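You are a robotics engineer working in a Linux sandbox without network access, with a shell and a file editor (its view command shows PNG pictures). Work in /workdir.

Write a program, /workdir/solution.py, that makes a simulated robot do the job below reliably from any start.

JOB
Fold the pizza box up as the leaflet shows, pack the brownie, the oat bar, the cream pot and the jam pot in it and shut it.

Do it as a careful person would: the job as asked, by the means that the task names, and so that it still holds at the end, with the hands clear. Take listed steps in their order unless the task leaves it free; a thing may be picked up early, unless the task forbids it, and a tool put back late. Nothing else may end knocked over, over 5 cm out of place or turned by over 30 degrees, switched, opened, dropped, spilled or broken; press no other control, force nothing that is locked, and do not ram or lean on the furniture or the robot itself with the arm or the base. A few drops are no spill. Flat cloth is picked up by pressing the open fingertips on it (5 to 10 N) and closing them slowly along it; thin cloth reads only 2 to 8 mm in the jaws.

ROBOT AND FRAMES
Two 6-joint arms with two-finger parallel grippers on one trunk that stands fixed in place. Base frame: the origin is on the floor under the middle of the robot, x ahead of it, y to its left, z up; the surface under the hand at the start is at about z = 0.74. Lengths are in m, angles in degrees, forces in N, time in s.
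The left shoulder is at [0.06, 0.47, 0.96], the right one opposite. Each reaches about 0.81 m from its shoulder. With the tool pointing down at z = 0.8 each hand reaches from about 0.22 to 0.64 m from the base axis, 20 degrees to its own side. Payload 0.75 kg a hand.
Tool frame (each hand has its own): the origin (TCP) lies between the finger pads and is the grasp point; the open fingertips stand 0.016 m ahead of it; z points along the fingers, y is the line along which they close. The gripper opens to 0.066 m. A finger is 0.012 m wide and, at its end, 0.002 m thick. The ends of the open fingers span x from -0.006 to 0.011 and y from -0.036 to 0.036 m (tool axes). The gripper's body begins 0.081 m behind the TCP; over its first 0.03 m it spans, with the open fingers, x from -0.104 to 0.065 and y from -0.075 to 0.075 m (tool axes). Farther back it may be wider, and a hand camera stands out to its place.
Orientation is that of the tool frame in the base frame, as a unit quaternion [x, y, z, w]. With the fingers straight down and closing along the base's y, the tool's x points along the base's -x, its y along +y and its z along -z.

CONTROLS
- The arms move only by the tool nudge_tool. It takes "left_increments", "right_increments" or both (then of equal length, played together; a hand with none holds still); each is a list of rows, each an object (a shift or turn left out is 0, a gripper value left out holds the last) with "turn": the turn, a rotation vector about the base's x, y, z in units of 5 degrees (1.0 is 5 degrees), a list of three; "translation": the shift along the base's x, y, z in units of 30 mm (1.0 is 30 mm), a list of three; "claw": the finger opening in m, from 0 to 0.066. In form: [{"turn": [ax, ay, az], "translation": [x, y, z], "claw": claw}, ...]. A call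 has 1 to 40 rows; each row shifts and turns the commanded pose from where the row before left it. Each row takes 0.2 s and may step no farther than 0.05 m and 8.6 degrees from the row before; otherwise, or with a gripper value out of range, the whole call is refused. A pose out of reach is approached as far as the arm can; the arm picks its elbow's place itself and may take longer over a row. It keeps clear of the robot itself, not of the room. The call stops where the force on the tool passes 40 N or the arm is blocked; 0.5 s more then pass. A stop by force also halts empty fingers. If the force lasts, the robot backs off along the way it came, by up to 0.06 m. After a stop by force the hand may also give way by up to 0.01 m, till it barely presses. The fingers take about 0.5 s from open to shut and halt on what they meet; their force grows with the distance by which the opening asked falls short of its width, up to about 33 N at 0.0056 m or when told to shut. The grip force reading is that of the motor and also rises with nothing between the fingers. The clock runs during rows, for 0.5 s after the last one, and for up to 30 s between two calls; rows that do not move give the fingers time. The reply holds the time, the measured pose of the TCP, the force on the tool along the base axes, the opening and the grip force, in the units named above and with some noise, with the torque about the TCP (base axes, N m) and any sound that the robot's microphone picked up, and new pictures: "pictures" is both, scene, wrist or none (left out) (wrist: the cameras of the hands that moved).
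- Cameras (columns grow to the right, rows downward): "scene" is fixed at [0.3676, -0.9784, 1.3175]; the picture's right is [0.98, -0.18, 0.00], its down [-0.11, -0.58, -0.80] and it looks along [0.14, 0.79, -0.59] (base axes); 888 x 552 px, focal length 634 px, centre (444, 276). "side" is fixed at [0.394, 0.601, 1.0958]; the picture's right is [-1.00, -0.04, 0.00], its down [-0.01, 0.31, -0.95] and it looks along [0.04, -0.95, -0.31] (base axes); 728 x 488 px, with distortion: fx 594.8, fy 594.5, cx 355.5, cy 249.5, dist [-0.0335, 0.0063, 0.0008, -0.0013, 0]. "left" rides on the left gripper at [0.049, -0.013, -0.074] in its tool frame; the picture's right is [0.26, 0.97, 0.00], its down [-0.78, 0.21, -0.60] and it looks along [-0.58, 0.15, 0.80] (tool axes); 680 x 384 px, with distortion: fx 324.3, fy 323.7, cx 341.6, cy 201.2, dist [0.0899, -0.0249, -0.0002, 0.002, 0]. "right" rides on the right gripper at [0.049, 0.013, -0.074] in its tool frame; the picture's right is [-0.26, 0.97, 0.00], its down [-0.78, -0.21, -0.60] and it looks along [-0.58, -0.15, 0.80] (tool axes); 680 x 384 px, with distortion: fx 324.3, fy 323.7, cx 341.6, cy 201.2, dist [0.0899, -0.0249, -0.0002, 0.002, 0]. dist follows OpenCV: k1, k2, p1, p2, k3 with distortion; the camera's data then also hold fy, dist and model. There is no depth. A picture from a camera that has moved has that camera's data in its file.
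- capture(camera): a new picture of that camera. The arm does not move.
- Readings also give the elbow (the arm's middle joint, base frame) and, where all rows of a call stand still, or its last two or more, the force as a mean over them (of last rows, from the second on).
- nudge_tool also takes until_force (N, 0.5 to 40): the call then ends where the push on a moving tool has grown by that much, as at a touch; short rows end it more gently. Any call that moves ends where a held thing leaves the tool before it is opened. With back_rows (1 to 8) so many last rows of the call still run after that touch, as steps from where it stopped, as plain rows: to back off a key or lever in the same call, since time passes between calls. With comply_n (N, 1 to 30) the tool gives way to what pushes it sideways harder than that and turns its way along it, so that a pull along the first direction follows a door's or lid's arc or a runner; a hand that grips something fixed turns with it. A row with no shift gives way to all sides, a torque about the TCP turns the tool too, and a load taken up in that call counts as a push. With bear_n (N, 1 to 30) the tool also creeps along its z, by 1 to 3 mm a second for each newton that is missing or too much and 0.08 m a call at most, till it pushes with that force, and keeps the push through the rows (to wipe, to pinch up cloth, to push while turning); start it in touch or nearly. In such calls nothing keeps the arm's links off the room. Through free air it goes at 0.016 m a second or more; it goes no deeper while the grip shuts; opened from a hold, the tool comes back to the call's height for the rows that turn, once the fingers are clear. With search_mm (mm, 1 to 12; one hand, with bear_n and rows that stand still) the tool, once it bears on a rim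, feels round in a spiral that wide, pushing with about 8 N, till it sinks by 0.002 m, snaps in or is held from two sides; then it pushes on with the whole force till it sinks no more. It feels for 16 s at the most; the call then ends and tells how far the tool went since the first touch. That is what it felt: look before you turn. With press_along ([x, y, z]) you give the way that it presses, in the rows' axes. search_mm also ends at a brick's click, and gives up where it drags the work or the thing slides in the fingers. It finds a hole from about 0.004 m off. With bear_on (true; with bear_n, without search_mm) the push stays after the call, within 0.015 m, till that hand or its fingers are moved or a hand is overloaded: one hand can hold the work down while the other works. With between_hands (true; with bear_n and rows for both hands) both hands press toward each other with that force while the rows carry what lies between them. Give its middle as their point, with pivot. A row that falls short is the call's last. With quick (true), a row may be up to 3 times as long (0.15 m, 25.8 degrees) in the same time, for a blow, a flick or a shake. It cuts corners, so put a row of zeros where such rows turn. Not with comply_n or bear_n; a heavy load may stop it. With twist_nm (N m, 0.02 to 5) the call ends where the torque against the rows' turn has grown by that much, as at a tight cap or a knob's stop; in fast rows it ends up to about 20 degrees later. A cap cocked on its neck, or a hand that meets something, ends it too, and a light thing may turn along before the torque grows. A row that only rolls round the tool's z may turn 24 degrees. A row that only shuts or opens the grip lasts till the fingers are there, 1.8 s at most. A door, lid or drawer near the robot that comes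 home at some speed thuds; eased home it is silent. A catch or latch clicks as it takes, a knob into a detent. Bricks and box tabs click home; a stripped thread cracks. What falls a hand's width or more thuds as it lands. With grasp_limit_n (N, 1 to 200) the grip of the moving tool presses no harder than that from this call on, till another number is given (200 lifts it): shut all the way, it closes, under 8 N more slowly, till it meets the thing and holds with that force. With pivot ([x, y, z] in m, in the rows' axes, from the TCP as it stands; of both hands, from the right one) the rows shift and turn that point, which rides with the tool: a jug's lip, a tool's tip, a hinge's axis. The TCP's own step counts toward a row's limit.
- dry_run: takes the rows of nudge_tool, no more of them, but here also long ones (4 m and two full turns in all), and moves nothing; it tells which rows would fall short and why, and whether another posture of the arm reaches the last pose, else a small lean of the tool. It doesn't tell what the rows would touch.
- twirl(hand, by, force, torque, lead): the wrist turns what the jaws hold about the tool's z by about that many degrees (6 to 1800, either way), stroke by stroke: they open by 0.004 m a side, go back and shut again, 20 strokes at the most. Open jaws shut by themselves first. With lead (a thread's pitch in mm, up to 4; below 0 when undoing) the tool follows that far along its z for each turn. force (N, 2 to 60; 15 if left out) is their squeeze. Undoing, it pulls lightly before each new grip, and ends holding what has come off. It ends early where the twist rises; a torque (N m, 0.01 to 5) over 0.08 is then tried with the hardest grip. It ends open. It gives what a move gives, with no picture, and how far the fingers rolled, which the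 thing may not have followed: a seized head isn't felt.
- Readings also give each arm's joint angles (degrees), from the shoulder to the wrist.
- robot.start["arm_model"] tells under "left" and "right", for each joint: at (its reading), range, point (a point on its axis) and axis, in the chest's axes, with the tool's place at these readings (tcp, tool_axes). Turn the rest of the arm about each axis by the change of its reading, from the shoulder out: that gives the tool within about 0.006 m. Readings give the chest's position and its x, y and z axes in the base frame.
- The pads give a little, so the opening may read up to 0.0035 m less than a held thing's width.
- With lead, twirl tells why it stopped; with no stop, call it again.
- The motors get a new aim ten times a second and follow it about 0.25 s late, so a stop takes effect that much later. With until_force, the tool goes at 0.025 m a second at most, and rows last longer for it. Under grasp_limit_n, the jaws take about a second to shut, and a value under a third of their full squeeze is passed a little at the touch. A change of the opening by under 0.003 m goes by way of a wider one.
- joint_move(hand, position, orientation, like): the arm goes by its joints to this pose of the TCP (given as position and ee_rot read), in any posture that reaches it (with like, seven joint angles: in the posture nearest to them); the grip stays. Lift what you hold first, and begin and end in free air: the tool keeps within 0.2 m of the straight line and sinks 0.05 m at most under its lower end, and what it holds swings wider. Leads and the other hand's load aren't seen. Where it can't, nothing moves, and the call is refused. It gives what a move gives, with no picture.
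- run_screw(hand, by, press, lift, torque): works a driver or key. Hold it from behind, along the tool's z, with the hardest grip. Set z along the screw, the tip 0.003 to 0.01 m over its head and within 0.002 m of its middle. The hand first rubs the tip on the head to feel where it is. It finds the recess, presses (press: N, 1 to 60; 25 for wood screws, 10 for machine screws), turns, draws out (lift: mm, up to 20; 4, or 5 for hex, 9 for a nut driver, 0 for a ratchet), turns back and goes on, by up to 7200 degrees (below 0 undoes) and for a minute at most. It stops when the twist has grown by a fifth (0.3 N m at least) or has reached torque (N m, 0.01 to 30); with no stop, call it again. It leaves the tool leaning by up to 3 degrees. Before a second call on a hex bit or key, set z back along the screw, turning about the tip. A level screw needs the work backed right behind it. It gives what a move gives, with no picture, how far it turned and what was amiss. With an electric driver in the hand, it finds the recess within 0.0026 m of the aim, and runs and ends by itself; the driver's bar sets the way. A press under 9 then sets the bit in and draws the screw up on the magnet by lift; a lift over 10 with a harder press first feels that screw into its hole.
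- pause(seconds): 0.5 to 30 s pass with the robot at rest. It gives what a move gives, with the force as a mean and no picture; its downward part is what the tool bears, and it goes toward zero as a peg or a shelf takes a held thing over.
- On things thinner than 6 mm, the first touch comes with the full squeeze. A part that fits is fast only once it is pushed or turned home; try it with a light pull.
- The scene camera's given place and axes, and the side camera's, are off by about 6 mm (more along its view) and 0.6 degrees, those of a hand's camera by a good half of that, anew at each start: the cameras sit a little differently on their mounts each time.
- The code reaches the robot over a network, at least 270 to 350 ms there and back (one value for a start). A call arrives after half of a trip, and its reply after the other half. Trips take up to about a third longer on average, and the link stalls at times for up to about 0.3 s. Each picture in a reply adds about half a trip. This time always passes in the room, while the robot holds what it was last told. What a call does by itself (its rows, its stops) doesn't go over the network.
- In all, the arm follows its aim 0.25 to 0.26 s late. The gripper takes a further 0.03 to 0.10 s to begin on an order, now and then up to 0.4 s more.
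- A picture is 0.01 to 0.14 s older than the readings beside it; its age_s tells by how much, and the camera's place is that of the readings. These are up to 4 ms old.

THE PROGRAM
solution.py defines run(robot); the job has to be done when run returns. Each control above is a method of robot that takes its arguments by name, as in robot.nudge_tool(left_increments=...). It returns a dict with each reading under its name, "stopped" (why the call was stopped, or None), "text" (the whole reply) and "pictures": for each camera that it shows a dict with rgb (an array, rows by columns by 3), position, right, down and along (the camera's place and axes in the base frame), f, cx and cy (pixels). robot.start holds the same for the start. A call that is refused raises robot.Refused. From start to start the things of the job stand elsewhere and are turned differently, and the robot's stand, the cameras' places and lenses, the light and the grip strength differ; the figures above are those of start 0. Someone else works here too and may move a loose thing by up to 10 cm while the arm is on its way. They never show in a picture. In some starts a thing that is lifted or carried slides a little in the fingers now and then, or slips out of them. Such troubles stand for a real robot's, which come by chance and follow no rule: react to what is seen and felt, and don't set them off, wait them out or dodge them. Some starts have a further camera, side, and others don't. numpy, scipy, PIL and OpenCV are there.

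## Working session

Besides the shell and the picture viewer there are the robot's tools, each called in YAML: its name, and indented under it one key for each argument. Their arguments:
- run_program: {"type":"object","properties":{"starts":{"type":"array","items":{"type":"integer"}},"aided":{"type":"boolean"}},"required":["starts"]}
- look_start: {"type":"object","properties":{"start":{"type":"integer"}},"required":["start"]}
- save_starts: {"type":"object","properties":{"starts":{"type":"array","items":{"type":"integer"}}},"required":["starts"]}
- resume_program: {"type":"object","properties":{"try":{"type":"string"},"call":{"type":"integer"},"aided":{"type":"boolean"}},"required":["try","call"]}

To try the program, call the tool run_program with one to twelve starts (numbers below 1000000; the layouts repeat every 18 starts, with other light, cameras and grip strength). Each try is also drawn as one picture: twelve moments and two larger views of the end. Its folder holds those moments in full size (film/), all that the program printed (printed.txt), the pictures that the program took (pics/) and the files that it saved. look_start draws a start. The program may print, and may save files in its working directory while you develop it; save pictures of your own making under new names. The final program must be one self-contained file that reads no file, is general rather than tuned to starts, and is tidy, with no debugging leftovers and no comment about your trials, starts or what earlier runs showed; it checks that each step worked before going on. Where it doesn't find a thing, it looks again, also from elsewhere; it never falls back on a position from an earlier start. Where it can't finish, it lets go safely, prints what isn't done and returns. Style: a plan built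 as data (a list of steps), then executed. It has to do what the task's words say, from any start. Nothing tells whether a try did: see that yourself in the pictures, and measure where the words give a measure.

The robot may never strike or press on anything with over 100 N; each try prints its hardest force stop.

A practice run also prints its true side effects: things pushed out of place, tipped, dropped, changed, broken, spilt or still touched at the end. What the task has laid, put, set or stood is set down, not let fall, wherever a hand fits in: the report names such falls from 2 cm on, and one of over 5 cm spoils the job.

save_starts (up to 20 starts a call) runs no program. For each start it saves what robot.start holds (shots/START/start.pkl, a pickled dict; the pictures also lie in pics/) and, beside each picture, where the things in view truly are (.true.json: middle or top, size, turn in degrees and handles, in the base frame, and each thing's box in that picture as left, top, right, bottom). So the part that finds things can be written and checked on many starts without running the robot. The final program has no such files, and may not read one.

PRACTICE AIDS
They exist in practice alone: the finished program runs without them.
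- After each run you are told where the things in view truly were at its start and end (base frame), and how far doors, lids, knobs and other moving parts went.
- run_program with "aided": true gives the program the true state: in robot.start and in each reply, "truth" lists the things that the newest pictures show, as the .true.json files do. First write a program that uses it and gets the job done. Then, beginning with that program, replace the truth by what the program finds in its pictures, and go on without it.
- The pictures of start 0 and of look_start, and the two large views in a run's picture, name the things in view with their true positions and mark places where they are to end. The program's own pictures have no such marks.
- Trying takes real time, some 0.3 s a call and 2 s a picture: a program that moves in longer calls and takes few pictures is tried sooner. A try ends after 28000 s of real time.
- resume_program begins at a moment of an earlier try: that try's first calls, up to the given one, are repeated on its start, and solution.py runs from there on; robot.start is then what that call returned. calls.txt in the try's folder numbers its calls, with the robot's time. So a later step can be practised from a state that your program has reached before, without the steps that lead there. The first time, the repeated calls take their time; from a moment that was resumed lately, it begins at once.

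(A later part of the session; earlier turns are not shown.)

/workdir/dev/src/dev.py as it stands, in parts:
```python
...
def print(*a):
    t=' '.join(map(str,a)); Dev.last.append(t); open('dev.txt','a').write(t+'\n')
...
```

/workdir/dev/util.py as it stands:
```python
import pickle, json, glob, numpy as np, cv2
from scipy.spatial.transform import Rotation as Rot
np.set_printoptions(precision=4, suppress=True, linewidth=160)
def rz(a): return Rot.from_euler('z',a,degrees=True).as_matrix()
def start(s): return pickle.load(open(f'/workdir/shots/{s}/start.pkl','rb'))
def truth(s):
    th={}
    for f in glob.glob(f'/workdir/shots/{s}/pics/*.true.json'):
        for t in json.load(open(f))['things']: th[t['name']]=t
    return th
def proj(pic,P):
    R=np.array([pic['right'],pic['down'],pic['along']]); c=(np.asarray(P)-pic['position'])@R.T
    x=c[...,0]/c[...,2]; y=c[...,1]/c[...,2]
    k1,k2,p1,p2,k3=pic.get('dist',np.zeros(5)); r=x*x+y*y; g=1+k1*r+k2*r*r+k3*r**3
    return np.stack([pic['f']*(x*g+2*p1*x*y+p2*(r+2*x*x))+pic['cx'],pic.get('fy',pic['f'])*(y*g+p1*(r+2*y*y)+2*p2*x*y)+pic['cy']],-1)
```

```bash
cd /workdir/dev; cat src/m3_arm.py src/m4_job.py src/dev.py
```

```text
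FRICTION = vec(0.15, 0.75, 0.4, 0.1, 0.15, 0.15)
STIFFNESS = vec(2.2, 4.4, 4, 1.35, 2.5, 0.18)
# Rays of the right hand's camera in the tool's axes: its middle, and one that passes clear of the fingers.
AHEAD, ABOVE_TIPS = vec(-0.58, -0.15, 0.8), vec(-0.33, -0.09, 0.94)


def down(azimuth):
    """Fingers straight down, with the camera's side toward this azimuth."""
    return turn(Z, azimuth) @ np.diag([1.0, -1, -1])


class Arm:
    """Moves one hand's fingertips to true poses in the base frame, allowing for the joints' errors, friction and give."""

    def __init__(self, job, name):
        self.job, self.name, self.chain = job, name, job.sight.chains[name]
        self.slack = np.zeros(6)
        self.claw = self.claw_sent = self.width
        self.anchor()

    def reading(self, name):
        return np.array(self.job.reply[f'{self.name}_{name}'])

    @property
    def q(self):
        tool = Pose(1000 * self.reading('position'), Rotation.from_quat(self.reading('ee_rot')).as_matrix())
        return self.chain.inverse(tool @ Pose(TIP), self.reading('joint angles')[Chain.JOINTS])[0]

    @property
    def pose(self):
        return self.job.sight.hand(self.name, self.q)

    @property
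    def width(self):
        return 1000 * float(self.reading('gripper_width'))

    def anchor(self):
        """Reckon the next move from where the hand has come to rest."""
        self.q_goal, self.goal, self.load = self.q, self.pose, np.zeros(6)
        self.aim = self.chain.forward(self.q_goal + FRICTION * self.slack)[0]

    def solve(self, pose, q=None):
        """The joint readings at which the fingertips have this pose, and how far they miss it."""
        sight, miss = self.job.sight, 0
        if q is None:
            way = pose.p - 200 * pose.R[:, 2] - self.chain.points[0]
            mirror = np.sign(self.chain.axes[0, 2])
            q = vec(mirror * np.degrees(np.arctan2(way[1], way[0])), 25, 80, 0, 70, 0)
            q[5] = mirror * rotvec(self.chain.forward(q)[0].R.T @ pose.R)[2]
        for _ in range(2):
            bend = sight.bend(self.name, q)
            q, miss = self.chain.inverse(pose + -sight[self.name + ' foot'], q + bend)
            q = q - bend
        return q, miss

    def reaches(self, pose):
        """Whether the pose is in easy reach."""
        q, miss = self.solve(pose)
        return miss < 1 and q[2] > 36

    def easier(self, path):
        """Which of two ways round, 1 or -1, the wrist takes a path with less strain."""
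        return min((1, -1), key=lambda side: max(abs(q[5]) + 100 * miss for q, miss in map(self.solve, path(side))))

    def facing(self, target, R, distance, ray=AHEAD):
        """A pose in reach from which the hand's camera has a point in view, along this ray."""
        pose = Pose(target - R @ ((distance * ray + vec(46, 13, -90)) * [1, 1 if self.name == 'right' else -1, 1]), R)
        for _ in range(15):
            if not self.reaches(pose):
                pose += 20 * unit((self.chain.points[0] - pose.p) * [1, 1, 0])
        return pose

    def rows_to(self, q, claw):
        """The rows that take the command on to these joint readings. Small changes of the opening are held back, since the jaws would open wide for them."""
        self.slack = np.clip(self.slack + (q - self.q_goal) / 0.12, -1, 1)
        if self.load[2] < -10:
            self.slack[1] = max(self.slack[1], 0.2)
        pose, axes, points = self.chain.forward(q)
        give = (np.cross(axes, pose.p - points) @ self.load[:3] + axes @ self.load[3:]) / 1000 / STIFFNESS
        aim = self.chain.forward(q + FRICTION * self.slack + give)[0]
        shift, spin = aim(-TIP) - self.aim(-TIP), rotvec(aim.R @ self.aim.R.T)
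        count = int(max(np.linalg.norm(shift) / 49, np.linalg.norm(spin) / 8.5)) + 1
        self.q_goal, self.aim = q, aim
        row, claw = {'translation': (shift / count / 30).tolist(), 'turn': (spin / count / 5).tolist()}, float(np.clip(claw, 0, OPEN))
        if abs(claw - self.claw_sent) > 3.05 or claw == OPEN:
            row['claw'], self.claw_sent = claw / 1000, claw
        return [row] * count

    def send(self, rows, free, **options):
        for first in range(0, len(rows), 40):
            reply = self.job.call('nudge_tool', **{self.name + '_increments': rows[first:first + 40]}, **options)
            if reply['stopped']:
                self.slack, self.claw_sent = np.zeros(6), self.width
                break
        if free or reply['stopped']:
            self.anchor()
        return reply

    def move(self, *path, claw=None, step=30, spin=7, free=True, push=None, wait=0, **options):
        """Go straight from pose to pose; claw may list one opening for each. push is the force and the torque
        (N mm, about the fingertips) to put on what the fingers touch; in touch it lasts till another is given."""
        rows, stops, start = [], [], self.load
        end = push if push is not None else np.zeros(6) if free else start
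        for pose, self.claw in zip(path, np.broadcast_to(self.claw if claw is None else claw, len(path))):
            count = int(max(np.linalg.norm(pose.p - self.goal.p) / step, np.linalg.norm(rotvec(pose.R @ self.goal.R.T)) / spin)) + 1
            stops += [(self.goal.toward(pose, i / count), self.claw) for i in range(1, count + 1)]
            self.goal = pose
        stops += stops[-1:] * wait
        for i, (pose, opening) in enumerate(stops, 1):
            q, miss = self.solve(pose, self.q_goal)
            if miss > 6:
                raise Trouble(f'the {self.name} hand cannot reach {pose.p.round()}')
            self.load = start + (end - start) * min(1, i / min(3, len(stops)))
            rows += self.rows_to(q, opening)
        return self.send(rows, free, **options)

    def travel(self, pose, claw=None, height=850):
        """Go to a pose by the joints, through free air, with the fingertips at that height or higher on the way."""
        self.claw = self.claw if claw is None else claw
        q, miss = self.solve(pose)
        if miss > 2:
            raise Trouble(f'the {self.name} hand cannot reach {pose.p.round()}')
        stops = [self.solve(self.goal + max(0, height - self.goal.p[2]) * Z, self.q_goal)[0], self.solve(pose + max(0, height - pose.p[2]) * Z, q)[0], q]
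        rows, self.goal, self.load = [], pose, np.zeros(6)
        for stop in stops:
            start = self.q_goal
            count = int(np.max(np.abs(stop - start) / [5, 5, 5, 7, 7, 7.5]) + 0.9)
            for i in range(1, count + 1):
                rows += self.rows_to(start + (stop - start) * i / count, self.claw)
        return self.send(rows or self.rows_to(q, self.claw), True)

    def park(self):
        """Get out of the other hand's way and out of the pictures."""
        pose = Pose([370, 520, 980], down(180)) if self.name == 'left' else Pose([330, -430, 1010], down(190))
        if np.linalg.norm(self.goal.p - pose.p) > 30:
            self.travel(pose, claw=OPEN, height=900 if self.name == 'left' else 1000)

    def settle(self, pose, within=1.2, tries=3, **options):
        """Correct what the soft joints have left of a move."""
        for _ in range(tries):
            now = self.pose
            if np.linalg.norm(now.p - pose.p) < within and np.linalg.norm(rotvec(now.R @ pose.R.T)) < 0.6 * within:
                break
            self.move(pose, wait=1, **options)


class Cell:
    """The robot, its arms and what it has seen."""

    def __init__(self, robot):
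        self.robot, self.reply, self.clicks = robot, robot.start, 0
        chest = Pose(1000 * np.array(self.reply['chest position']), np.array(self.reply['chest axes']).T)
        self.sight = Sight({hand: Chain(self.reply['arm_model'][hand], chest) for hand in ('right', 'left')})
        self.right, self.left = Arm(self, 'right'), Arm(self, 'left')

    def call(self, control, **arguments):
        reply = getattr(self.robot, control)(**arguments)
        self.reply = {**self.reply, **reply}
        self.clicks += str(reply.get('heard')).count('click')
        return reply

    def picture(self, camera):
        data = self.call('capture', camera=camera)['pictures'][camera]
        if camera == 'scene':
            return Picture(camera, data)
        arm = getattr(self, camera)
        return Picture(camera, data, arm.q, arm.width)


class Job(Cell):
    """The robot at work on the box."""

    def __init__(self, robot):
        super().__init__(robot)
        self.snacks, self.edge, self.station = snacks(), None, None

    def look(self, ranges=None, shift=6):
        """See where the box lies, and how the creases named stand within their ranges."""
        sight, ranges = self.sight, ranges or {}
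        cameras = ['scene', 'right'] if sight.angles['back wall'] < 15 else ['right', 'scene'] if sight.angles['lid'] > 80 else ['right']
        for attempt in range(4):
            pictures = [self.picture(camera) for camera in cameras]
            if sight.observe(pictures, ranges, shift + 5 * attempt):
                return
            for picture in pictures[:attempt + 1]:
                if sight.find_box(picture, 130, 36, ~sight.moved(ranges).any(1)) and sight.observe(pictures, ranges, 3):
                    return
            self.overlook(*[(0, 0), (60, -30), (-40, 30), (0, 0)][attempt])
        raise Trouble('the box cannot be made out')

    def overlook(self, along=0, azimuth=0):
        """Bring the right hand's camera over the box, high enough to clear a lid that stands up."""
        box = self.sight.box
        self.right.travel(self.right.facing(box([0, along, 0]), box.R @ down(azimuth), 350, ABOVE_TIPS), claw=OPEN, height=1000 * (self.sight.angles['back wall'] > 15))

    def clear_way(self, arm):
        (self.left if arm is self.right else self.right).park()

    def look_down(self, ranges=None, shift=3):
        self.clear_way(self.right)
        self.overlook()
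        self.look(ranges, shift)

    def hover(self, place, claw=OPEN):
        """Bring the right hand to a pose that goes with the box, and look; again if the box has been moved meanwhile."""
        for _ in range(3):
            pose = place()
            if np.linalg.norm(self.right.goal.p - pose.p) < 25 and np.linalg.norm(rotvec(self.right.goal.R @ pose.R.T)) < 8:
                return
            self.right.travel(pose, claw=claw)
            self.look(shift=2)
        raise Trouble('the box does not stay in its place')


VIEWS = {'right': [((0, 40), 0, (0, 0), 280), ((0, -80), 70, (0, 20), 200), ((0, 200), -70, (20, 0), 210), ((0, 130), 20, (0, -35), 200)],
         'left': [((0, -60), -70, (0, 0), 360), ((0, -100), -120, (20, 0), 280), ((0, -100), -10, (25, 0), 260), ((0, -80), -60, (20, 15), 290)]}


def table_edge(sight, picture):
    """How far ahead the table's near edge lies: where its wood begins, to the right of the robot's middle."""
    xs, ys = np.meshgrid(np.arange(120, 420, 4), np.arange(-600, 100, 10))
    pixels = picture.project(sight.eye(picture).inv()(np.dstack([xs, ys, np.full(xs.shape, sight.box.p[2])])))
    u, v = np.moveaxis(np.clip(pixels, 0, picture.size - 1).astype(int), -1, 0)
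    red, _, blue = np.moveaxis(cv2.blur(picture.rgb, (3, 3))[v, u].astype(float), -1, 0)
    wood = picture.shows(pixels) & (red > 1.45 * blue + 10) & (red > 0.3 * picture.bright)
    share = wood.mean(0)
    return xs[0, np.argmax(share > 0.35 * share.max())]


def card_share(job, picture, points):
    """At what share of these points, given in the box frame, a picture shows white card."""
    job.sight.mask_fingers(picture)
    pixels = picture.project((job.sight.eye(picture).inv() @ job.sight.box)(points))
    u, v = pixels[picture.shows(pixels)].astype(int).T
    light, _, yellow = against_wood(picture.rgb)[v, u].T
    return np.mean((light > -0.7) & (yellow < -0.17)) if len(u) else 0


def survey(job):
    """Find the blank, and learn the right arm's errors from pictures of it taken in several postures."""
    sight, arm = job.sight, job.right
    job.left.park()
    for spot in ([330, -420, 1020], [300, -150, 1050], [350, -600, 1000]):
        arm.travel(Pose(spot, down(180)))
        scene = job.picture('scene')
        if sight.find_box(scene, 190, 54):
            break
    else:
        raise Trouble('the blank is not to be seen')
    job.edge = table_edge(sight, scene)
    calibrate(job, job.right)


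def calibrate(job, arm):
    """Learn an arm's errors from pictures of the blank taken in several postures."""
    sight = job.sight
    for target, azimuth, lean, distance in VIEWS[arm.name]:
        arm.travel(arm.facing(sight.box([*target, 0]), sight.box.R @ turn([*lean, 0], 1) @ down(azimuth), distance))
        picture = job.picture(arm.name)
        sight.see_fingers(picture)
        if not sight.update(picture):
            job.look(shift=20)


import pickle, time, os, traceback
np.set_printoptions(precision=1, suppress=True, linewidth=220)
SH={'right side':'RS','left side':'LS','right front ear':'RFE','left front ear':'LFE','right back ear':'RBE','left back ear':'LBE','front wall':'FW','wall top':'WT','inner wall':'IW','back wall':'BW','right lid wing':'RW','left lid wing':'LW','lid flap':'LF'}
class Dev:
    log=[]; n=0; states={}; th={}; new={}; job=None; tag=''; loud=False; cut=None; show=(); split=0
Dev.say=print; Dev.last=['','']
def print(*a):
    t=' '.join(map(str,a)); Dev.last.append(t); open('dev.txt','a').write(t+'\n')
def _call(self, control, **kw):
    rep=Dev.call0(self,control,**kw); Dev.n+=1; Dev.job=self
    keep={k:v for k,v in rep.items() if k!='pictures'}
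    if rep.get('pictures'): keep['pictures']={c:{**d,'rgb':cv2.imencode('.jpg',np.asarray(d['rgb']),[1,96,cv2.IMWRITE_JPEG_SAMPLING_FACTOR,cv2.IMWRITE_JPEG_SAMPLING_FACTOR_444])[1]} for c,d in rep['pictures'].items()}
    Dev.log.append((Dev.tag,keep,(control,kw,(self.sight.x.copy(),self.sight.P.copy()) if rep.get('pictures') else None),Dev.n))
    Dev.new={t['name']:t for t in rep.get('truth',[])} if rep.get('pictures') else {}; Dev.th.update(Dev.new)
    return rep
Dev.call0=Cell.call; Cell.call=_call
def truth(name): return Dev.th.get('pizza box '+name,{}).get('now',np.nan)
def _send(self,rows,free,**kw):
    loud=Dev.loud==3 or (Dev.loud and not free and (Dev.loud==2 or 'grasp_limit_n' in kw))
    if loud and Dev.split and len(rows)>Dev.split:
        for i in range(0,len(rows),Dev.split):
            rep=_send(self,rows[i:i+Dev.split],free,**kw)
            if rep['stopped']: break
        return rep
    if loud: kw.setdefault('pictures','wrist')
    goal=self.goal; rep=Dev.send0(self,rows,free,**kw)
    extra=' | '.join(l for l in rep['text'].split('\n') if not l.startswith(('left','right','clock','chest','stopped','stops so','picture','truth')) and l.strip())[:150]
    if 'out of reach' in rep['text']: print('  SHORT',Dev.n,Dev.tag,[v for k,v in rep.items() if 'out of reach' in k])
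    if loud or rep["stopped"] or 'sound' in rep['text']:
        if Dev.cut and self.name=='right':
            a,b=Dev.cut.tips(); where=f"in{a} out{b} F={(self.reading('wrist_force')@Dev.cut.frame.R).round()} slid={self.job.sight.box.inv()(np.array(Dev.th['pizza box']['centre'])*1000)@PANELS[Dev.cut.name].out:.0f} q4={self.q[3]:.0f},{self.q[4]:.0f}"
        else:
            B=self.job.sight.box; now=self.pose; where=f"p={B.inv()(now.p)} d={(now.p-goal.p)@B.R} dr={rotvec(now.R@goal.R.T)@B.R} F={(self.reading('wrist_force')@B.R).round()}"
        print(Dev.n,Dev.tag,self.name[0],where,f"w={self.width:.1f} g={self.reading('finger_force'):.0f}",(rep['stopped'] or '')[:80],extra,(' '.join(f'{SH.get(n,n)}={truth(n)}' for n in Dev.show) if Dev.show else tstr()) if rep.get('pictures') else '')
    return rep
Dev.send0=Arm.send; Arm.send=_send
def _sec(self,job,name):
    Dev.sec0(self,job,name); Dev.cut=self
Dev.sec0=Section.__init__; Section.__init__=_sec
def _look(self,ranges=None,shift=6):
    t=time.process_time(); n=Dev.n; Dev.look0(self,ranges,shift); S=self.sight
    b=Dev.th.get('pizza box'); err=f"box={S['box'][[0,1,3]].round()}"+(f" e={S['box'][:2]-np.array(b['centre'][:2])*1000}" if b else '')
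    bad=' '.join(f'{SH.get(k,k)}={S.angles[k]:.0f}/{truth(k):.0f}' for k in NAMES if k in (ranges or {}) or abs(S.angles[k]-truth(k))>4)
    if ranges or Dev.n>n+2 or bad: print('  see',Dev.n,Dev.tag,'RETRY'*(Dev.n>n+2),bad,err,'t=%.0f'%self.reply['clock'])
    mark(self,None)
Dev.look0=Job.look; Job.look=_look
def _spot(sight,picture,snack,near,span):
    score,pose=Dev.spot0(sight,picture,snack,near,span); t=Dev.th.get(snack.name); e=''
    if t and score>.2:
        c=1000*np.array(t['centre']); e=f"e={(pose.p-c)[:2]} eyaw={(rotvec(pose.R)[2]-t['yaw']+snack.symmetry/2)%snack.symmetry-snack.symmetry/2:.0f} z={c[2]:.0f} tilt={t['tilt']} inbox={sight.box.inv()(pose.p)[:2].round()}"
    print('  spot',Dev.n,Dev.tag,picture.camera[0],snack.name,span,'%.2f'%score,pose.p.round(),e); return score,pose
Dev.spot0=spot; spot=_spot
def _carry(job,arm,snack,take,leave,clear):
    print('  carry',Dev.n,arm.name,snack.name,'tilt %.0f'%np.degrees(np.arccos(-take.R[2,2])),'room %.0f'%room(job,snack,take),'t=%.0f'%job.reply['clock']); Dev.snack=snack; v=Dev.carry0(job,arm,snack,take,leave,clear); Dev.snack=None
    if not v: print('  NOTCARRIED',Dev.n,snack.dropped)
    return v
Dev.carry0=carry; carry=_carry; Dev.snack=None
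def _gauge(job,arm,snack):
    Dev.gauge0(job,arm,snack); t=Dev.th.get(snack.name); print('  GAUGE',Dev.n,snack.name,snack.pose.p+snack.size[2]/2*Z,1000*np.array(t['centre']),t['tilt'])
Dev.gauge0=gauge; gauge=_gauge
def _share(job,picture,points):
    v=Dev.share0(job,picture,points); print('  share',Dev.n,Dev.tag,'%.2f'%v,tstr()); return v
Dev.share0=card_share; card_share=_share
def tstr():
    out=' '.join(f"{SH.get(n[10:],n[10:])}={t['now']:.0f}" for n,t in sorted(Dev.th.items()) if 'now' in t and abs(t['now'])>.5)
    if 'pizza box' in Dev.th:
        b=Dev.th['pizza box']; out+=f" box={np.array(b['centre'])*1000} {b['yaw']} tilt={b['tilt']}"
    return out
def tag(t): Dev.tag=t
def snap(job,cam='scene'): return job.picture(cam)
def mark(job,name=''):
    S=job.sight
    Dev.states[Dev.n]=dict(x=S.x.copy(),P=S.P.copy(),reply={k:v for k,v in job.reply.items() if k!='pictures'},th=dict(Dev.th),
        extra={k:v for k,v in vars(job).items() if k not in('robot','reply','sight','left','right','snacks') and not callable(v)},
        snacks={k:v.pose and (v.pose.p,v.pose.R) for k,v in job.snacks.items()},
        arms={a.name:dict(slack=a.slack,claw=a.claw,q_goal=a.q_goal,load=a.load,goal=(a.goal.p,a.goal.R),aim=(a.aim.p,a.aim.R)) for a in(job.left,job.right)})
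    if name is not None: print('MARK',Dev.n,name,'t=%.0f'%job.reply['clock'])
def restore(robot,run,n):
    import glob
    d=[f for f in sorted(glob.glob(f'/workdir/runs/{run}*/states.pkl'))][0]; Dev.states=pickle.load(open(d,'rb')); st=Dev.states[n]; Dev.states={k:v for k,v in Dev.states.items() if k<=n}
    class R:
        start={**st['reply'],**robot.start}
        def __getattr__(s,k): return getattr(robot,k)
    job=Job(R()); job.sight.x,job.sight.P=st['x'],st['P']; Dev.n=n; Dev.th=st['th']; vars(job).update(st['extra']); job.snacks=snacks()
    for k,v in st.get('snacks',{}).items(): job.snacks[k].pose=v and Pose(*v)
    for a in(job.left,job.right):
        v=dict(st['arms'][a.name]); v['claw_sent']=v['claw']; v['goal']=Pose(*v['goal']); v['aim']=Pose(*v['aim']); vars(a).update(v)
    return job
def steps(job,plan,loud=()):
    for f,*args in plan:
        Dev.loud=3*(f.__name__ in loud)
        tag(' '.join([f.__name__[:5]]+[SH.get(a,a) for a in args[:1] if isinstance(a,str)])); Dev.cut=None; f(job,*args); mark(job,Dev.tag)
def run(robot):
    try: main(robot)
    except Trouble as e: print('TROUBLE',Dev.n,Dev.tag,e)
    except Exception: print('CRASH',Dev.n,Dev.tag,traceback.format_exc()[-900:])
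    finally:
        snap(Dev.job)
        print('END',tstr()); os.rename('dev.txt','dev.log') if os.path.exists('dev.txt') else 0; Dev.say(Dev.last[-2][:250],Dev.last[-1][:200],sep='\n')
        Dev.log.append(('start',dict(robot.start),None,-1))
        pickle.dump(Dev.log,open('log.pkl','wb')); pickle.dump(Dev.states,open('states.pkl','wb'))
```

```bash
cd /workdir/dev; cat src/m0_geom.py; cat off.py; cat v.py; grep -n "match" src/m2_sight.py src/m5_fold.py src/m6_lid.py; cat cal.py x.py | head -30
```

```text
"""Fold a pizza box blank, pack four snacks in it and shut it.

Lengths are in mm and angles in degrees. The box frame lies on the table under the middle of
the box's floor: x toward its right side, y toward its lid, z up.
"""
import cv2
import numpy as np
from scipy.ndimage import map_coordinates
from scipy.spatial.transform import Rotation

X, Y, Z = np.eye(3)
TIP = np.array([3.2, 0, 16])
OPEN = 66.0


class Trouble(Exception):
    """A step could not be finished."""


def vec(*values):
    return np.array(values, float)


def unit(v):
    return v / np.linalg.norm(v, axis=-1, keepdims=True)


def polar(angle):
    return vec(np.cos(np.radians(angle)), np.sin(np.radians(angle)))


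def ramp(value, low, high):
    return np.clip((value - low) / (high - low), 0, 1)


def turn(axis, angle):
    return cv2.Rodrigues(np.radians(angle) * np.asarray(axis, float))[0]


def rotvec(R):
    return Rotation.from_matrix(R).as_rotvec(degrees=True)


def wrap(angle):
    return (angle + 180) % 360 - 180


class Pose:
    """A rigid placement; pose @ pose chains two, pose(points) carries points."""

    def __init__(self, p=(0, 0, 0), R=np.eye(3)):
        self.p, self.R = np.array(p, float), R

    def __matmul__(self, other):
        return Pose(self(other.p), self.R @ other.R)

    def __call__(self, points):
        return np.asarray(points, float) @ self.R.T + self.p

    def __add__(self, shift):
        return Pose(self.p + shift, self.R)

    def inv(self):
        return Pose(-self.p @ self.R, self.R.T)

    def toward(self, other, share):
        return Pose(self.p + share * (other.p - self.p), turn(rotvec(other.R @ self.R.T), share) @ self.R)


def swing(point, axis, angle):
    """The turn about a line."""
    R = turn(axis, angle)
    return Pose(point - R @ point, R)


class Chain:
    """An arm's six joints, from the shoulder to the middle between the fingertips."""
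    JOINTS = [0, 1, 3, 4, 5, 6]

    def __init__(self, model, chest):
        self.zero = np.array(model['at'])[self.JOINTS]
        self.range = np.array(model['range'])[self.JOINTS]
        self.points = chest(1000 * np.array(model['point'])[self.JOINTS])
        self.axes = unit(np.array(model['axis'])[self.JOINTS]) @ chest.R.T
        tool = Pose(1000 * np.array(model['tcp']), Rotation.from_matrix(np.array(model['tool_axes']).T).as_matrix())
        self.tool = chest @ tool @ Pose(TIP)

    def forward(self, q):
        """The fingertips' pose and each joint's axis and point."""
        R, p, axes, points = np.eye(3), np.zeros(3), np.empty((6, 3)), np.empty((6, 3))
        for i in range(6):
            axes[i], points[i] = R @ self.axes[i], R @ self.points[i] + p
            R = R @ turn(self.axes[i], q[i] - self.zero[i])
            p = points[i] - R @ self.points[i]
        return Pose(p, R) @ self.tool, axes, points

    def inverse(self, pose, q):
        """The joint angles near q for a pose, and how far they miss it."""
        for _ in range(40):
            now, axes, points = self.forward(q)
            miss = np.r_[pose.p - now.p, 200 * np.radians(rotvec(pose.R @ now.R.T))]
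            if np.linalg.norm(miss) < 0.02:
                break
            J = np.vstack([np.cross(axes, now.p - points).T, 200 * axes.T])
            step = np.degrees(J.T @ np.linalg.solve(J @ J.T + 10 * np.eye(6), miss))
            q = np.clip(q + step * min(1, 20 / np.abs(step).max()), *self.range.T)
        return q, np.linalg.norm(miss)

    def weight(self, q):
        """Roughly the torque that the arm's own weight puts on each joint, in N m."""
        pose, axes, points = self.forward(q)
        masses = [(0.9, pose(vec(15, 0, -136)), 6), (0.7, (points[2] + points[4]) / 2, 3), (1.2, (points[1] + points[2]) / 2, 2)]
        return sum(-0.00981 * kg * np.cross(axes, at - points)[:, 2] * (np.arange(6) < n) for kg, at, n in masses)


import sys,pickle,glob,time
exec(''.join(open(f).read() for f in sorted(glob.glob('/workdir/dev/src/m*.py'))+['/workdir/dev/x.py']))
np.set_printoptions(precision=1,suppress=True,linewidth=200)
def load(rn):
    return pickle.load(open(sorted(glob.glob(f'/workdir/runs/{rn}*'))[0]+'/log.pkl','rb'))
def cell(log):
    class R: start={**pickle.load(open('/workdir/shots/0/start.pkl','rb')),**log[-1][1]}
    job=Job(R); job.log=log; return job
def pic(job,e,cam=None,state=True):
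    for k in job.log[:-1]:
        if k[3]<=e[3]: job.reply={**job.reply,**k[1]}
    cam=cam or list(e[1]['pictures'])[0]
    if state and e[2][2]: job.sight.x,job.sight.P=(a.copy() for a in e[2][2])
    d=e[1]['pictures'][cam]; d={**d,'rgb':d['rgb'] if d['rgb'].ndim==3 else cv2.imdecode(d['rgb'],1)}
    return Picture(cam,d) if cam=='scene' else Picture(cam,d,getattr(job,cam).q,getattr(job,cam).width)
def tr(e): return {t['name'].replace('pizza box ',''):t for t in e[1].get('truth',[])}

def draw(S,p,among=None,scale=1.5):
    S.mask_fingers(p); n,_,px,nm,_=S.outline(p,among); im=cv2.resize(np.ascontiguousarray((255*(p.rgb[:,:,::-1]/255.)**.8).astype(np.uint8)),None,fx=scale,fy=scale)
    if len(n):
        off,found,lit=p.edges(px,nm,2.5)
        for q,o,f,l in zip(px,off,found,lit): cv2.circle(im,tuple(((q+.5)*scale).astype(int)),1,(0,255,0) if f and abs(o)<1.5 else (0,0,255) if l else (255,0,0),-1)
    return im
def show(ims,cols=2):
    h=max(i.shape[0] for i in ims); w=max(i.shape[1] for i in ims); ims=[np.pad(i,((0,h-i.shape[0]),(0,w-i.shape[1]),(0,0))) for i in ims]
    while len(ims)%cols: ims.append(ims[0]*0)
    cv2.imwrite('/workdir/dev/a.png',np.vstack([np.hstack(ims[r:r+cols]) for r in range(0,len(ims),cols)]))
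def entries(log): return {e[3]:e for e in log}
# usage: v.py run cols width  n:cam[:x0,y0,x1,y1] ...
import sys,glob
from util import *
r=sys.argv[1].split('_'); run=sorted(glob.glob(f'/workdir/runs/{int(r[0]):03d}_*'+(f'start{r[1]}' if r[1:] else '')))[0]; cols,w=int(sys.argv[2]),int(sys.argv[3])
log=pickle.load(open(run+'/log.pkl','rb')); ims=[]
ent={e[3] if len(e)>3 else i+1:e for i,e in enumerate(log)}
for a in sys.argv[4:]:
    t=a.split(':'); cam={'r':'right','l':'left','s':'scene','d':'side'}[t[1]]
    ns=[int(t[0])] if '-' not in t[0] else range(int(t[0].split('-')[0]),int(t[0].split('-')[1])+1)
    for n in ns:
        if n not in ent or cam not in ent[n][1].get('pictures',{}): continue
        im=ent[n][1]['pictures'][cam]['rgb']; im=(im if im.ndim==3 else cv2.imdecode(im,1))[:,:,::-1]
        if len(t)>2: c=list(map(int,t[2].split(','))); im=im[c[1]:c[3],c[0]:c[2]]
        im=(255*(im/255.)**.8).astype(np.uint8)
        im=cv2.resize(im,(w,int(im.shape[0]*w/im.shape[1])),interpolation=cv2.INTER_AREA if w<im.shape[1] else cv2.INTER_CUBIC)
        cv2.putText(im,f'{n} {ent[n][0]}',(4,16),0,.55,(0,0,255),2); ims.append(im)
h=max(i.shape[0] for i in ims); ims=[np.pad(i,((0,h-i.shape[0]),(0,0),(0,0))) for i in ims]
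while len(ims)%cols: ims.append(np.zeros_like(ims[0]))
cv2.imwrite('/workdir/dev/a.png',np.vstack([np.hstack(ims[r:r+cols]) for r in range(0,len(ims),cols)]))
src/m2_sight.py:110:    arms' readings and of the cameras' mounts. Each picture's card edges are matched with a model of the blank."""
src/m2_sight.py:285:        self.match = bright @ near / max(self.shown, 1), near.sum(), bare / max(self.shown, 1)
```

```bash
cd /workdir/dev; sed -n 1,108p src/m2_sight.py; grep -A40 DROPPED ../runs/100_start75/dev.log | head -34 | cut -c1-170; grep -A22 DROPPED ../runs/100_start78/dev.log | cut -c1-170
```

```text
class Picture:
    """A camera's picture, with the lens and the place that the robot reports for it."""

    def __init__(self, camera, data, joints=None, opening=OPEN):
        self.camera, self.rgb, self.joints, self.opening = camera, np.asarray(data['rgb']), joints, opening
        self.focal = vec(data['f'], data.get('fy', data['f']))
        self.centre = vec(data['cx'], data['cy'])
        self.dist = np.array(data.get('dist', np.zeros(5)), float)
        axes = Rotation.from_matrix(np.array([data['right'], data['down'], data['along']]).T).as_matrix()
        self.reported = Pose(1000 * np.array(data['position']), axes)
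        self.size = vec(*self.rgb.shape[1::-1])
        light, red, yellow = cv2.split(against_wood(self.rgb))
        self.wood = ramp(cv2.GaussianBlur(red + yellow, (0, 0), 1), -0.22, -0.08) * ramp(light, -1.1, -0.7)
        self.blue = cv2.GaussianBlur(self.rgb[:, :, 2].astype(np.float32), (0, 0), 0.7)
        self.bright = np.percentile(self.blue, 97)
        self.glow = cv2.dilate(np.max(self.rgb, 2), np.ones((7, 7)))
        self.clear = np.ones(self.blue.shape, np.uint8)
        self.gaps = None

    def project(self, points):
        """Pixels of points given in the camera's axes."""
        xy = np.clip(points[..., :2] / np.maximum(points[..., 2:], 1), -1.5, 1.5)
        k1, k2, p1, p2, k3 = self.dist
        r = (xy * xy).sum(-1, keepdims=True)
        skew = 2 * xy * (xy @ [p2, p1])[..., None] + r * [p2, p1]
        return (xy * (1 + r * (k1 + r * (k2 + r * k3))) + skew) * self.focal + self.centre

    def rays(self, pixels):
        xy = (pixels - self.centre) / self.focal
        for _ in range(5):
            rays = np.concatenate([xy, np.ones_like(xy[..., :1])], -1)
            xy = xy + (pixels - self.project(rays * 10)) / self.focal
        return unit(np.concatenate([xy, np.ones_like(xy[..., :1])], -1))

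    def at(self, pixels):
        """The rows and columns of these pixels."""
        u, v = np.moveaxis(np.clip(pixels + 0.5, 0, self.size - 1).astype(int), -1, 0)
        return v, u

    def shows(self, pixels):
        return ((pixels > 5) & (pixels < self.size - 6)).all(-1) & (self.clear[self.at(pixels)] > 0)

    def lit(self, pixels):
        """Whether there is anything bright near these pixels."""
        return self.glow[self.at(pixels)] > 0.3 * self.bright

    def gap(self, pixels, normals, most):
        """How far each pixel is from a white-to-dark edge that faces the way of its normal, as a share of most;
        more where its white side lies on bare wood."""
        if self.gaps is None:
            level = np.log(self.blue * (1 - 0.3 * self.wood) + 0.08 * self.bright)
            gx, gy = (cv2.Sobel(level, cv2.CV_32F, *d) / 8 for d in ((1, 0), (0, 1)))
            ridge = cv2.Canny((gx * 2000).astype(np.int16), (gy * 2000).astype(np.int16), 130, 200, L2gradient=True) > 0
            ridge &= (cv2.dilate(self.blue, np.ones((5, 5))) > 0.42 * self.bright) & (self.clear > 0)
            facing = np.degrees(np.arctan2(-gy, -gx))
            self.gaps = np.array([cv2.distanceTransform(np.uint8(~(ridge & (np.abs(wrap(facing - 22.5 * k)) < 28))), cv2.DIST_L2, 3) for k in range(16)])
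        k = np.round(np.degrees(np.arctan2(normals[..., 1], normals[..., 0])) / 22.5).astype(int) % 16
        bare = 0.7 * self.wood[self.at(pixels - 0.7 * most * normals)]
        return np.where(self.shows(pixels), np.minimum(self.gaps[(k, *self.at(pixels))] / most, 1) + bare, 0.7)

    def edges(self, pixels, normals, reach, level=None):
        """The offset along each normal to a white-to-dark edge; whether there is one; whether the spot is lit."""
        steps = np.arange(-reach - 2, reach + 2.1, 0.5)
        line = pixels[:, None] + steps[None, :, None] * normals[:, None]
        value = map_coordinates(self.blue if level is None else level, [line[..., 1], line[..., 0]], order=1, mode='nearest')
        before, after = value[:, :-8], value[:, 8:]
        slope = value[:, 3:-5] - value[:, 5:-3]
        good = (np.minimum(after, value[:, 6:-2]) < 0.72 * before) & (before > 0.35 * self.bright)
        k = (slope * good * (1 - 0.3 * np.abs(steps[4:-4]) / reach)).argmax(1)
        rows = np.arange(len(k))
        found = good[rows, k] & (k > 0) & (k < slope.shape[1] - 1)
        k = np.clip(k, 1, slope.shape[1] - 2)
        a, b, c = (slope[rows, k + i] for i in (-1, 0, 1))
        offset = steps[k + 4] + 0.5 * np.clip(0.5 * (a - c) / np.minimum(a - 2 * b + c, -1e-6), -1, 1)
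        return offset, found, value.max(1) > 0.35 * self.bright


def against_wood(rgb):
    """How much lighter, redder and yellower than the table each pixel is, in logarithms."""
    red, green, blue = np.moveaxis(np.log(cv2.GaussianBlur(np.float32(rgb), (0, 0), 0.6) + 4), -1, 0)
    shades = np.dstack([red, red - green, green - blue])
    wood = (np.abs(shades - [4.9, 0.3, 0.39]) < [0.7, 0.12, 0.13]).all(-1)
    return shades - np.float32(np.median(shades[wood], 0) if wood.sum() > 500 else [4.9, 0.3, 0.39])


def sample(weights, count):
    """So many entries, evenly spread by their weights."""
    return np.searchsorted(np.cumsum(weights), (np.arange(count) + 0.5) / count * weights.sum())


def finger_edges():
    """Points on the outline of the open fingertips as a hand's camera sees them, in the fingertips' frame."""
    points, dark, along = [], [], []
    for s in (1, -1):
        high, low = vec(4.8, 32.7 * s, 0), vec(-4.8, 32.7 * s, 0)
        for a, b, inward in [(high, low, -Z), (low, low + vec(-4, s, -12), X), (high + vec(0.3, 1.2 * s, 0), high + vec(2.4, 7.5 * s, -12), -X)]:
            for share in np.linspace(0.2, 0.8, 6):
                points.append(a + share * (b - a))
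                along.append(unit(b - a))
                dark.append(inward)
    return np.array(points), np.array(along), np.array(dark)


FINGER_POINT, FINGER_ALONG, FINGER_DARK = finger_edges()
FINGER_HULL = np.array([(6.8, 31, 2), (-6.5, 31, 2), (6.8, 36, 2), (18, 35, -62), (-28, 35, -62), (14, 74, -62), (-28, 74, -62)])


class Sight:
DROPPED 682 [  32.3 -113.7   80.6]
  NOTCARRIED 684 True
  spot 685 pack oat bar r oat bar 100 0.59 [ 355. -100.  745.] e=[  3.4 -10.6] eyaw=-1 z=774 tilt=46 inbox=[  36. -112.]
  see 687 pack oat bar  WT=90/95 IW=89/84 box=[ 403. -207.  187.] e=[-0.7 -2.4] t=1457
  spot 689 pack oat bar r oat bar 100 0.44 [347. -80. 745.] e=[-4.6  9.4] eyaw=-5 z=774 tilt=46 inbox=[  41. -133.]
  see 691 pack oat bar  WT=90/95 IW=89/84 box=[ 403. -207.  187.] e=[-0.8 -2.2] t=1468
  spot 693 pack oat bar r oat bar 100 0.48 [366. -78. 745.] e=[14.4 11.4] eyaw=87 z=774 tilt=46 inbox=[  22. -133.]
  see 695 pack oat bar  WT=90/95 IW=89/84 box=[ 403. -207.  187.] e=[-0.8 -2.2] t=1479
  spot 697 pack oat bar r oat bar 100 0.62 [361. -97. 745.] e=[ 9.4 -7.6] eyaw=16 z=774 tilt=46 inbox=[  29. -115.]
  see 699 pack oat bar  WT=90/95 IW=89/84 box=[ 403. -207.  187.] e=[-0.8 -2.1] t=1487
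  spot 701 pack oat bar r oat bar 100 0.45 [346. -80. 745.] e=[-5.6  9.4] eyaw=-1 z=774 tilt=46 inbox=[  42. -133.]
  see 703 pack oat bar  WT=90/95 IW=89/84 box=[ 403. -207.  187.] e=[-0.6 -2.1] t=1499
  spot 705 pack oat bar r oat bar 100 0.50 [366. -79. 745.] e=[14.4 10.4] eyaw=87 z=774 tilt=46 inbox=[  22. -132.]
  see 707 pack oat bar  WT=90/95 IW=89/84 box=[ 403. -207.  187.] e=[-0.6 -2.2] t=1510
  spot 709 pack oat bar r oat bar 100 0.61 [360. -97. 745.] e=[ 8.4 -7.6] eyaw=16 z=774 tilt=46 inbox=[  30. -115.]
  see 711 pack oat bar  WT=90/95 IW=89/84 box=[ 403. -207.  187.] e=[-0.8 -2.2] t=1518
  spot 713 pack oat bar r oat bar 100 0.46 [346. -81. 745.] e=[-5.6  8.4] eyaw=-1 z=774 tilt=46 inbox=[  42. -132.]
  see 715 pack oat bar  WT=90/95 IW=89/84 box=[ 403. -207.  187.] e=[-0.9 -2.2] t=1530
  spot 717 pack oat bar r oat bar 100 0.49 [366. -79. 745.] e=[14.4 10.4] eyaw=87 z=774 tilt=46 inbox=[  22. -132.]
  see 719 pack oat bar  WT=90/95 IW=89/84 box=[ 403. -207.  187.] e=[-0.8 -2. ] t=1541
  spot 721 pack oat bar r oat bar 100 0.59 [360. -97. 745.] e=[ 8.4 -7.6] eyaw=14 z=774 tilt=46 inbox=[  30. -115.]
  see 723 pack oat bar  WT=90/95 IW=89/84 box=[ 403. -207.  187.] e=[-0.7 -2.4] t=1549
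  spot 725 pack oat bar r oat bar 100 0.46 [346. -80. 745.] e=[-5.6  9.4] eyaw=-1 z=774 tilt=46 inbox=[  42. -133.]
  see 727 pack oat bar  WT=90/95 IW=89/84 box=[ 403. -207.  187.] e=[-0.7 -2.2] t=1561
  spot 729 pack oat bar r oat bar 100 0.50 [366. -79. 745.] e=[14.4 10.4] eyaw=87 z=774 tilt=46 inbox=[  22. -132.]
  see 731 pack oat bar  WT=90/95 IW=89/84 box=[ 403. -207.  187.] e=[-1.1 -2.1] t=1572
  spot 733 pack oat bar r oat bar 100 0.75 [359. -94. 745.] e=[ 7.4 -4.6] eyaw=18 z=774 tilt=46 inbox=[  30. -118.]
  see 735 pack oat bar  WT=90/95 IW=89/84 box=[ 403. -207.  186.] e=[-0.7 -2. ] t=1581
  spot 737 pack oat bar r oat bar 100 0.49 [346. -81. 745.] e=[-5.6  8.4] eyaw=-2 z=774 tilt=46 inbox=[  42. -132.]
  see 739 pack oat bar  WT=90/95 IW=89/84 box=[ 403. -207.  186.] e=[-0.9 -2.1] t=1593
  spot 741 pack oat bar r oat bar 100 0.47 [366. -79. 745.] e=[14.4 10.4] eyaw=88 z=774 tilt=46 inbox=[  22. -132.]
TROUBLE 741 pack oat bar the oat bar does not get into the box
END BW=42 FW=89 IW=84 LBE=89 LFE=90 LW=91 LS=90 lid=14 LF=70 RBE=87 RFE=90 RW=97 RS=90 WT=95 box=[ 404. -205.  741.] -173.0 tilt=0
DROPPED 711 [  31.6 -118.1   79.9]
  NOTCARRIED 713 True
  spot 714 pack oat bar r oat bar 100 0.65 [346. -75. 745.] e=[ 1.4 10.4] eyaw=-0 z=773 tilt=42 inbox=[  39. -137.]
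  see 716 pack oat bar  WT=90/95 IW=89/84 box=[ 401. -206.  187.] e=[ 4.  -0.1] t=1463
  spot 718 pack oat bar r oat bar 100 0.50 [356. -90. 745.] e=[11.4 -4.6] eyaw=5 z=773 tilt=42 inbox=[  31. -121.]
  spot 720 pack oat bar r oat bar 50 0.38 [349. -93. 745.] e=[ 4.4 -7.6] eyaw=-2 z=773 tilt=42 inbox=[  38. -119.]
  spot 722 pack oat bar r oat bar 50 0.58 [351. -77. 745.] e=[6.4 8.4] eyaw=12 z=773 tilt=42 inbox=[  34. -134.]
  GAUGE 722 oat bar [351.4 -89.  777. ] [345. -85. 773.] 42
  see 724 pack oat bar  WT=90/95 IW=89/84 box=[ 401. -206.  187.] e=[ 3.9 -0.3] t=1478
  spot 726 pack oat bar r oat bar 100 0.48 [347. -77. 767.] e=[2.4 8. ] eyaw=-1 z=773 tilt=42 inbox=[  38. -135.]
  carry 726 right oat bar tilt 0 room 32 t=1483
  spot 731 pack oat bar r oat bar 50 0.41 [ 358. -102.  767.] e=[ 13.4 -17. ] eyaw=-3 z=773 tilt=42 inbox=[  30. -109.]
  NOTCARRIED 732 True
  spot 733 pack oat bar r oat bar 100 0.48 [357. -99. 767.] e=[ 12.4 -14. ] eyaw=-1 z=773 tilt=42 inbox=[  31. -112.]
  see 735 pack oat bar  WT=90/95 IW=89/84 box=[ 401. -206.  187.] e=[ 4. -0.] t=1497
  spot 737 pack oat bar r oat bar 100 0.46 [348. -76. 767.] e=[3.4 9. ] eyaw=-3 z=773 tilt=42 inbox=[  37. -135.]
  see 739 pack oat bar  WT=90/95 IW=89/84 box=[ 401. -206.  187.] e=[ 4.4 -0.1] t=1508
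  spot 741 pack oat bar r oat bar 100 0.46 [357. -99. 767.] e=[ 12.4 -14. ] eyaw=-1 z=773 tilt=42 inbox=[  31. -112.]
  see 743 pack oat bar  WT=90/95 IW=89/84 box=[ 401. -206.  187.] e=[ 4.3 -0.2] t=1519
  spot 745 pack oat bar r oat bar 100 0.45 [348. -76. 767.] e=[3.4 9. ] eyaw=-3 z=773 tilt=42 inbox=[  37. -135.]
  see 747 pack oat bar  WT=90/95 IW=89/84 box=[ 401. -206.  187.] e=[ 4.3 -0.1] t=1529
  spot 749 pack oat bar r oat bar 100 0.43 [356. -99. 767.] e=[ 11.4 -14. ] eyaw=-3 z=773 tilt=42 inbox=[  32. -112.]
  see 751 pack oat bar  WT=90/95 IW=89/84 box=[ 401. -206.  187.] e=[4.1 0. ] t=1539
```

```bash
cd /workdir/dev; python3 v.py 100_75 2 520 685-692:r; cp a.png b1.png; python3 v.py 100_78 2 520 714-722:r; cp a.png b2.png; python3 v.py 100_56 2 520 722:r 724:r;cp a.png b3.png; python3 v.py 100_77 2 520 826:r 828:r; python3 -c "
import cv2,numpy as np
a=[cv2.imread(f) for f in ('b1.png','b2.png','b3.png','a.png')]
print([x.shape for x in a])
cv2.imwrite('a.png',np.vstack([x[:293] for x in a]))"
```

```text
[(586, 1040, 3), (879, 1040, 3), (293, 1040, 3), (293, 1040, 3)]
```

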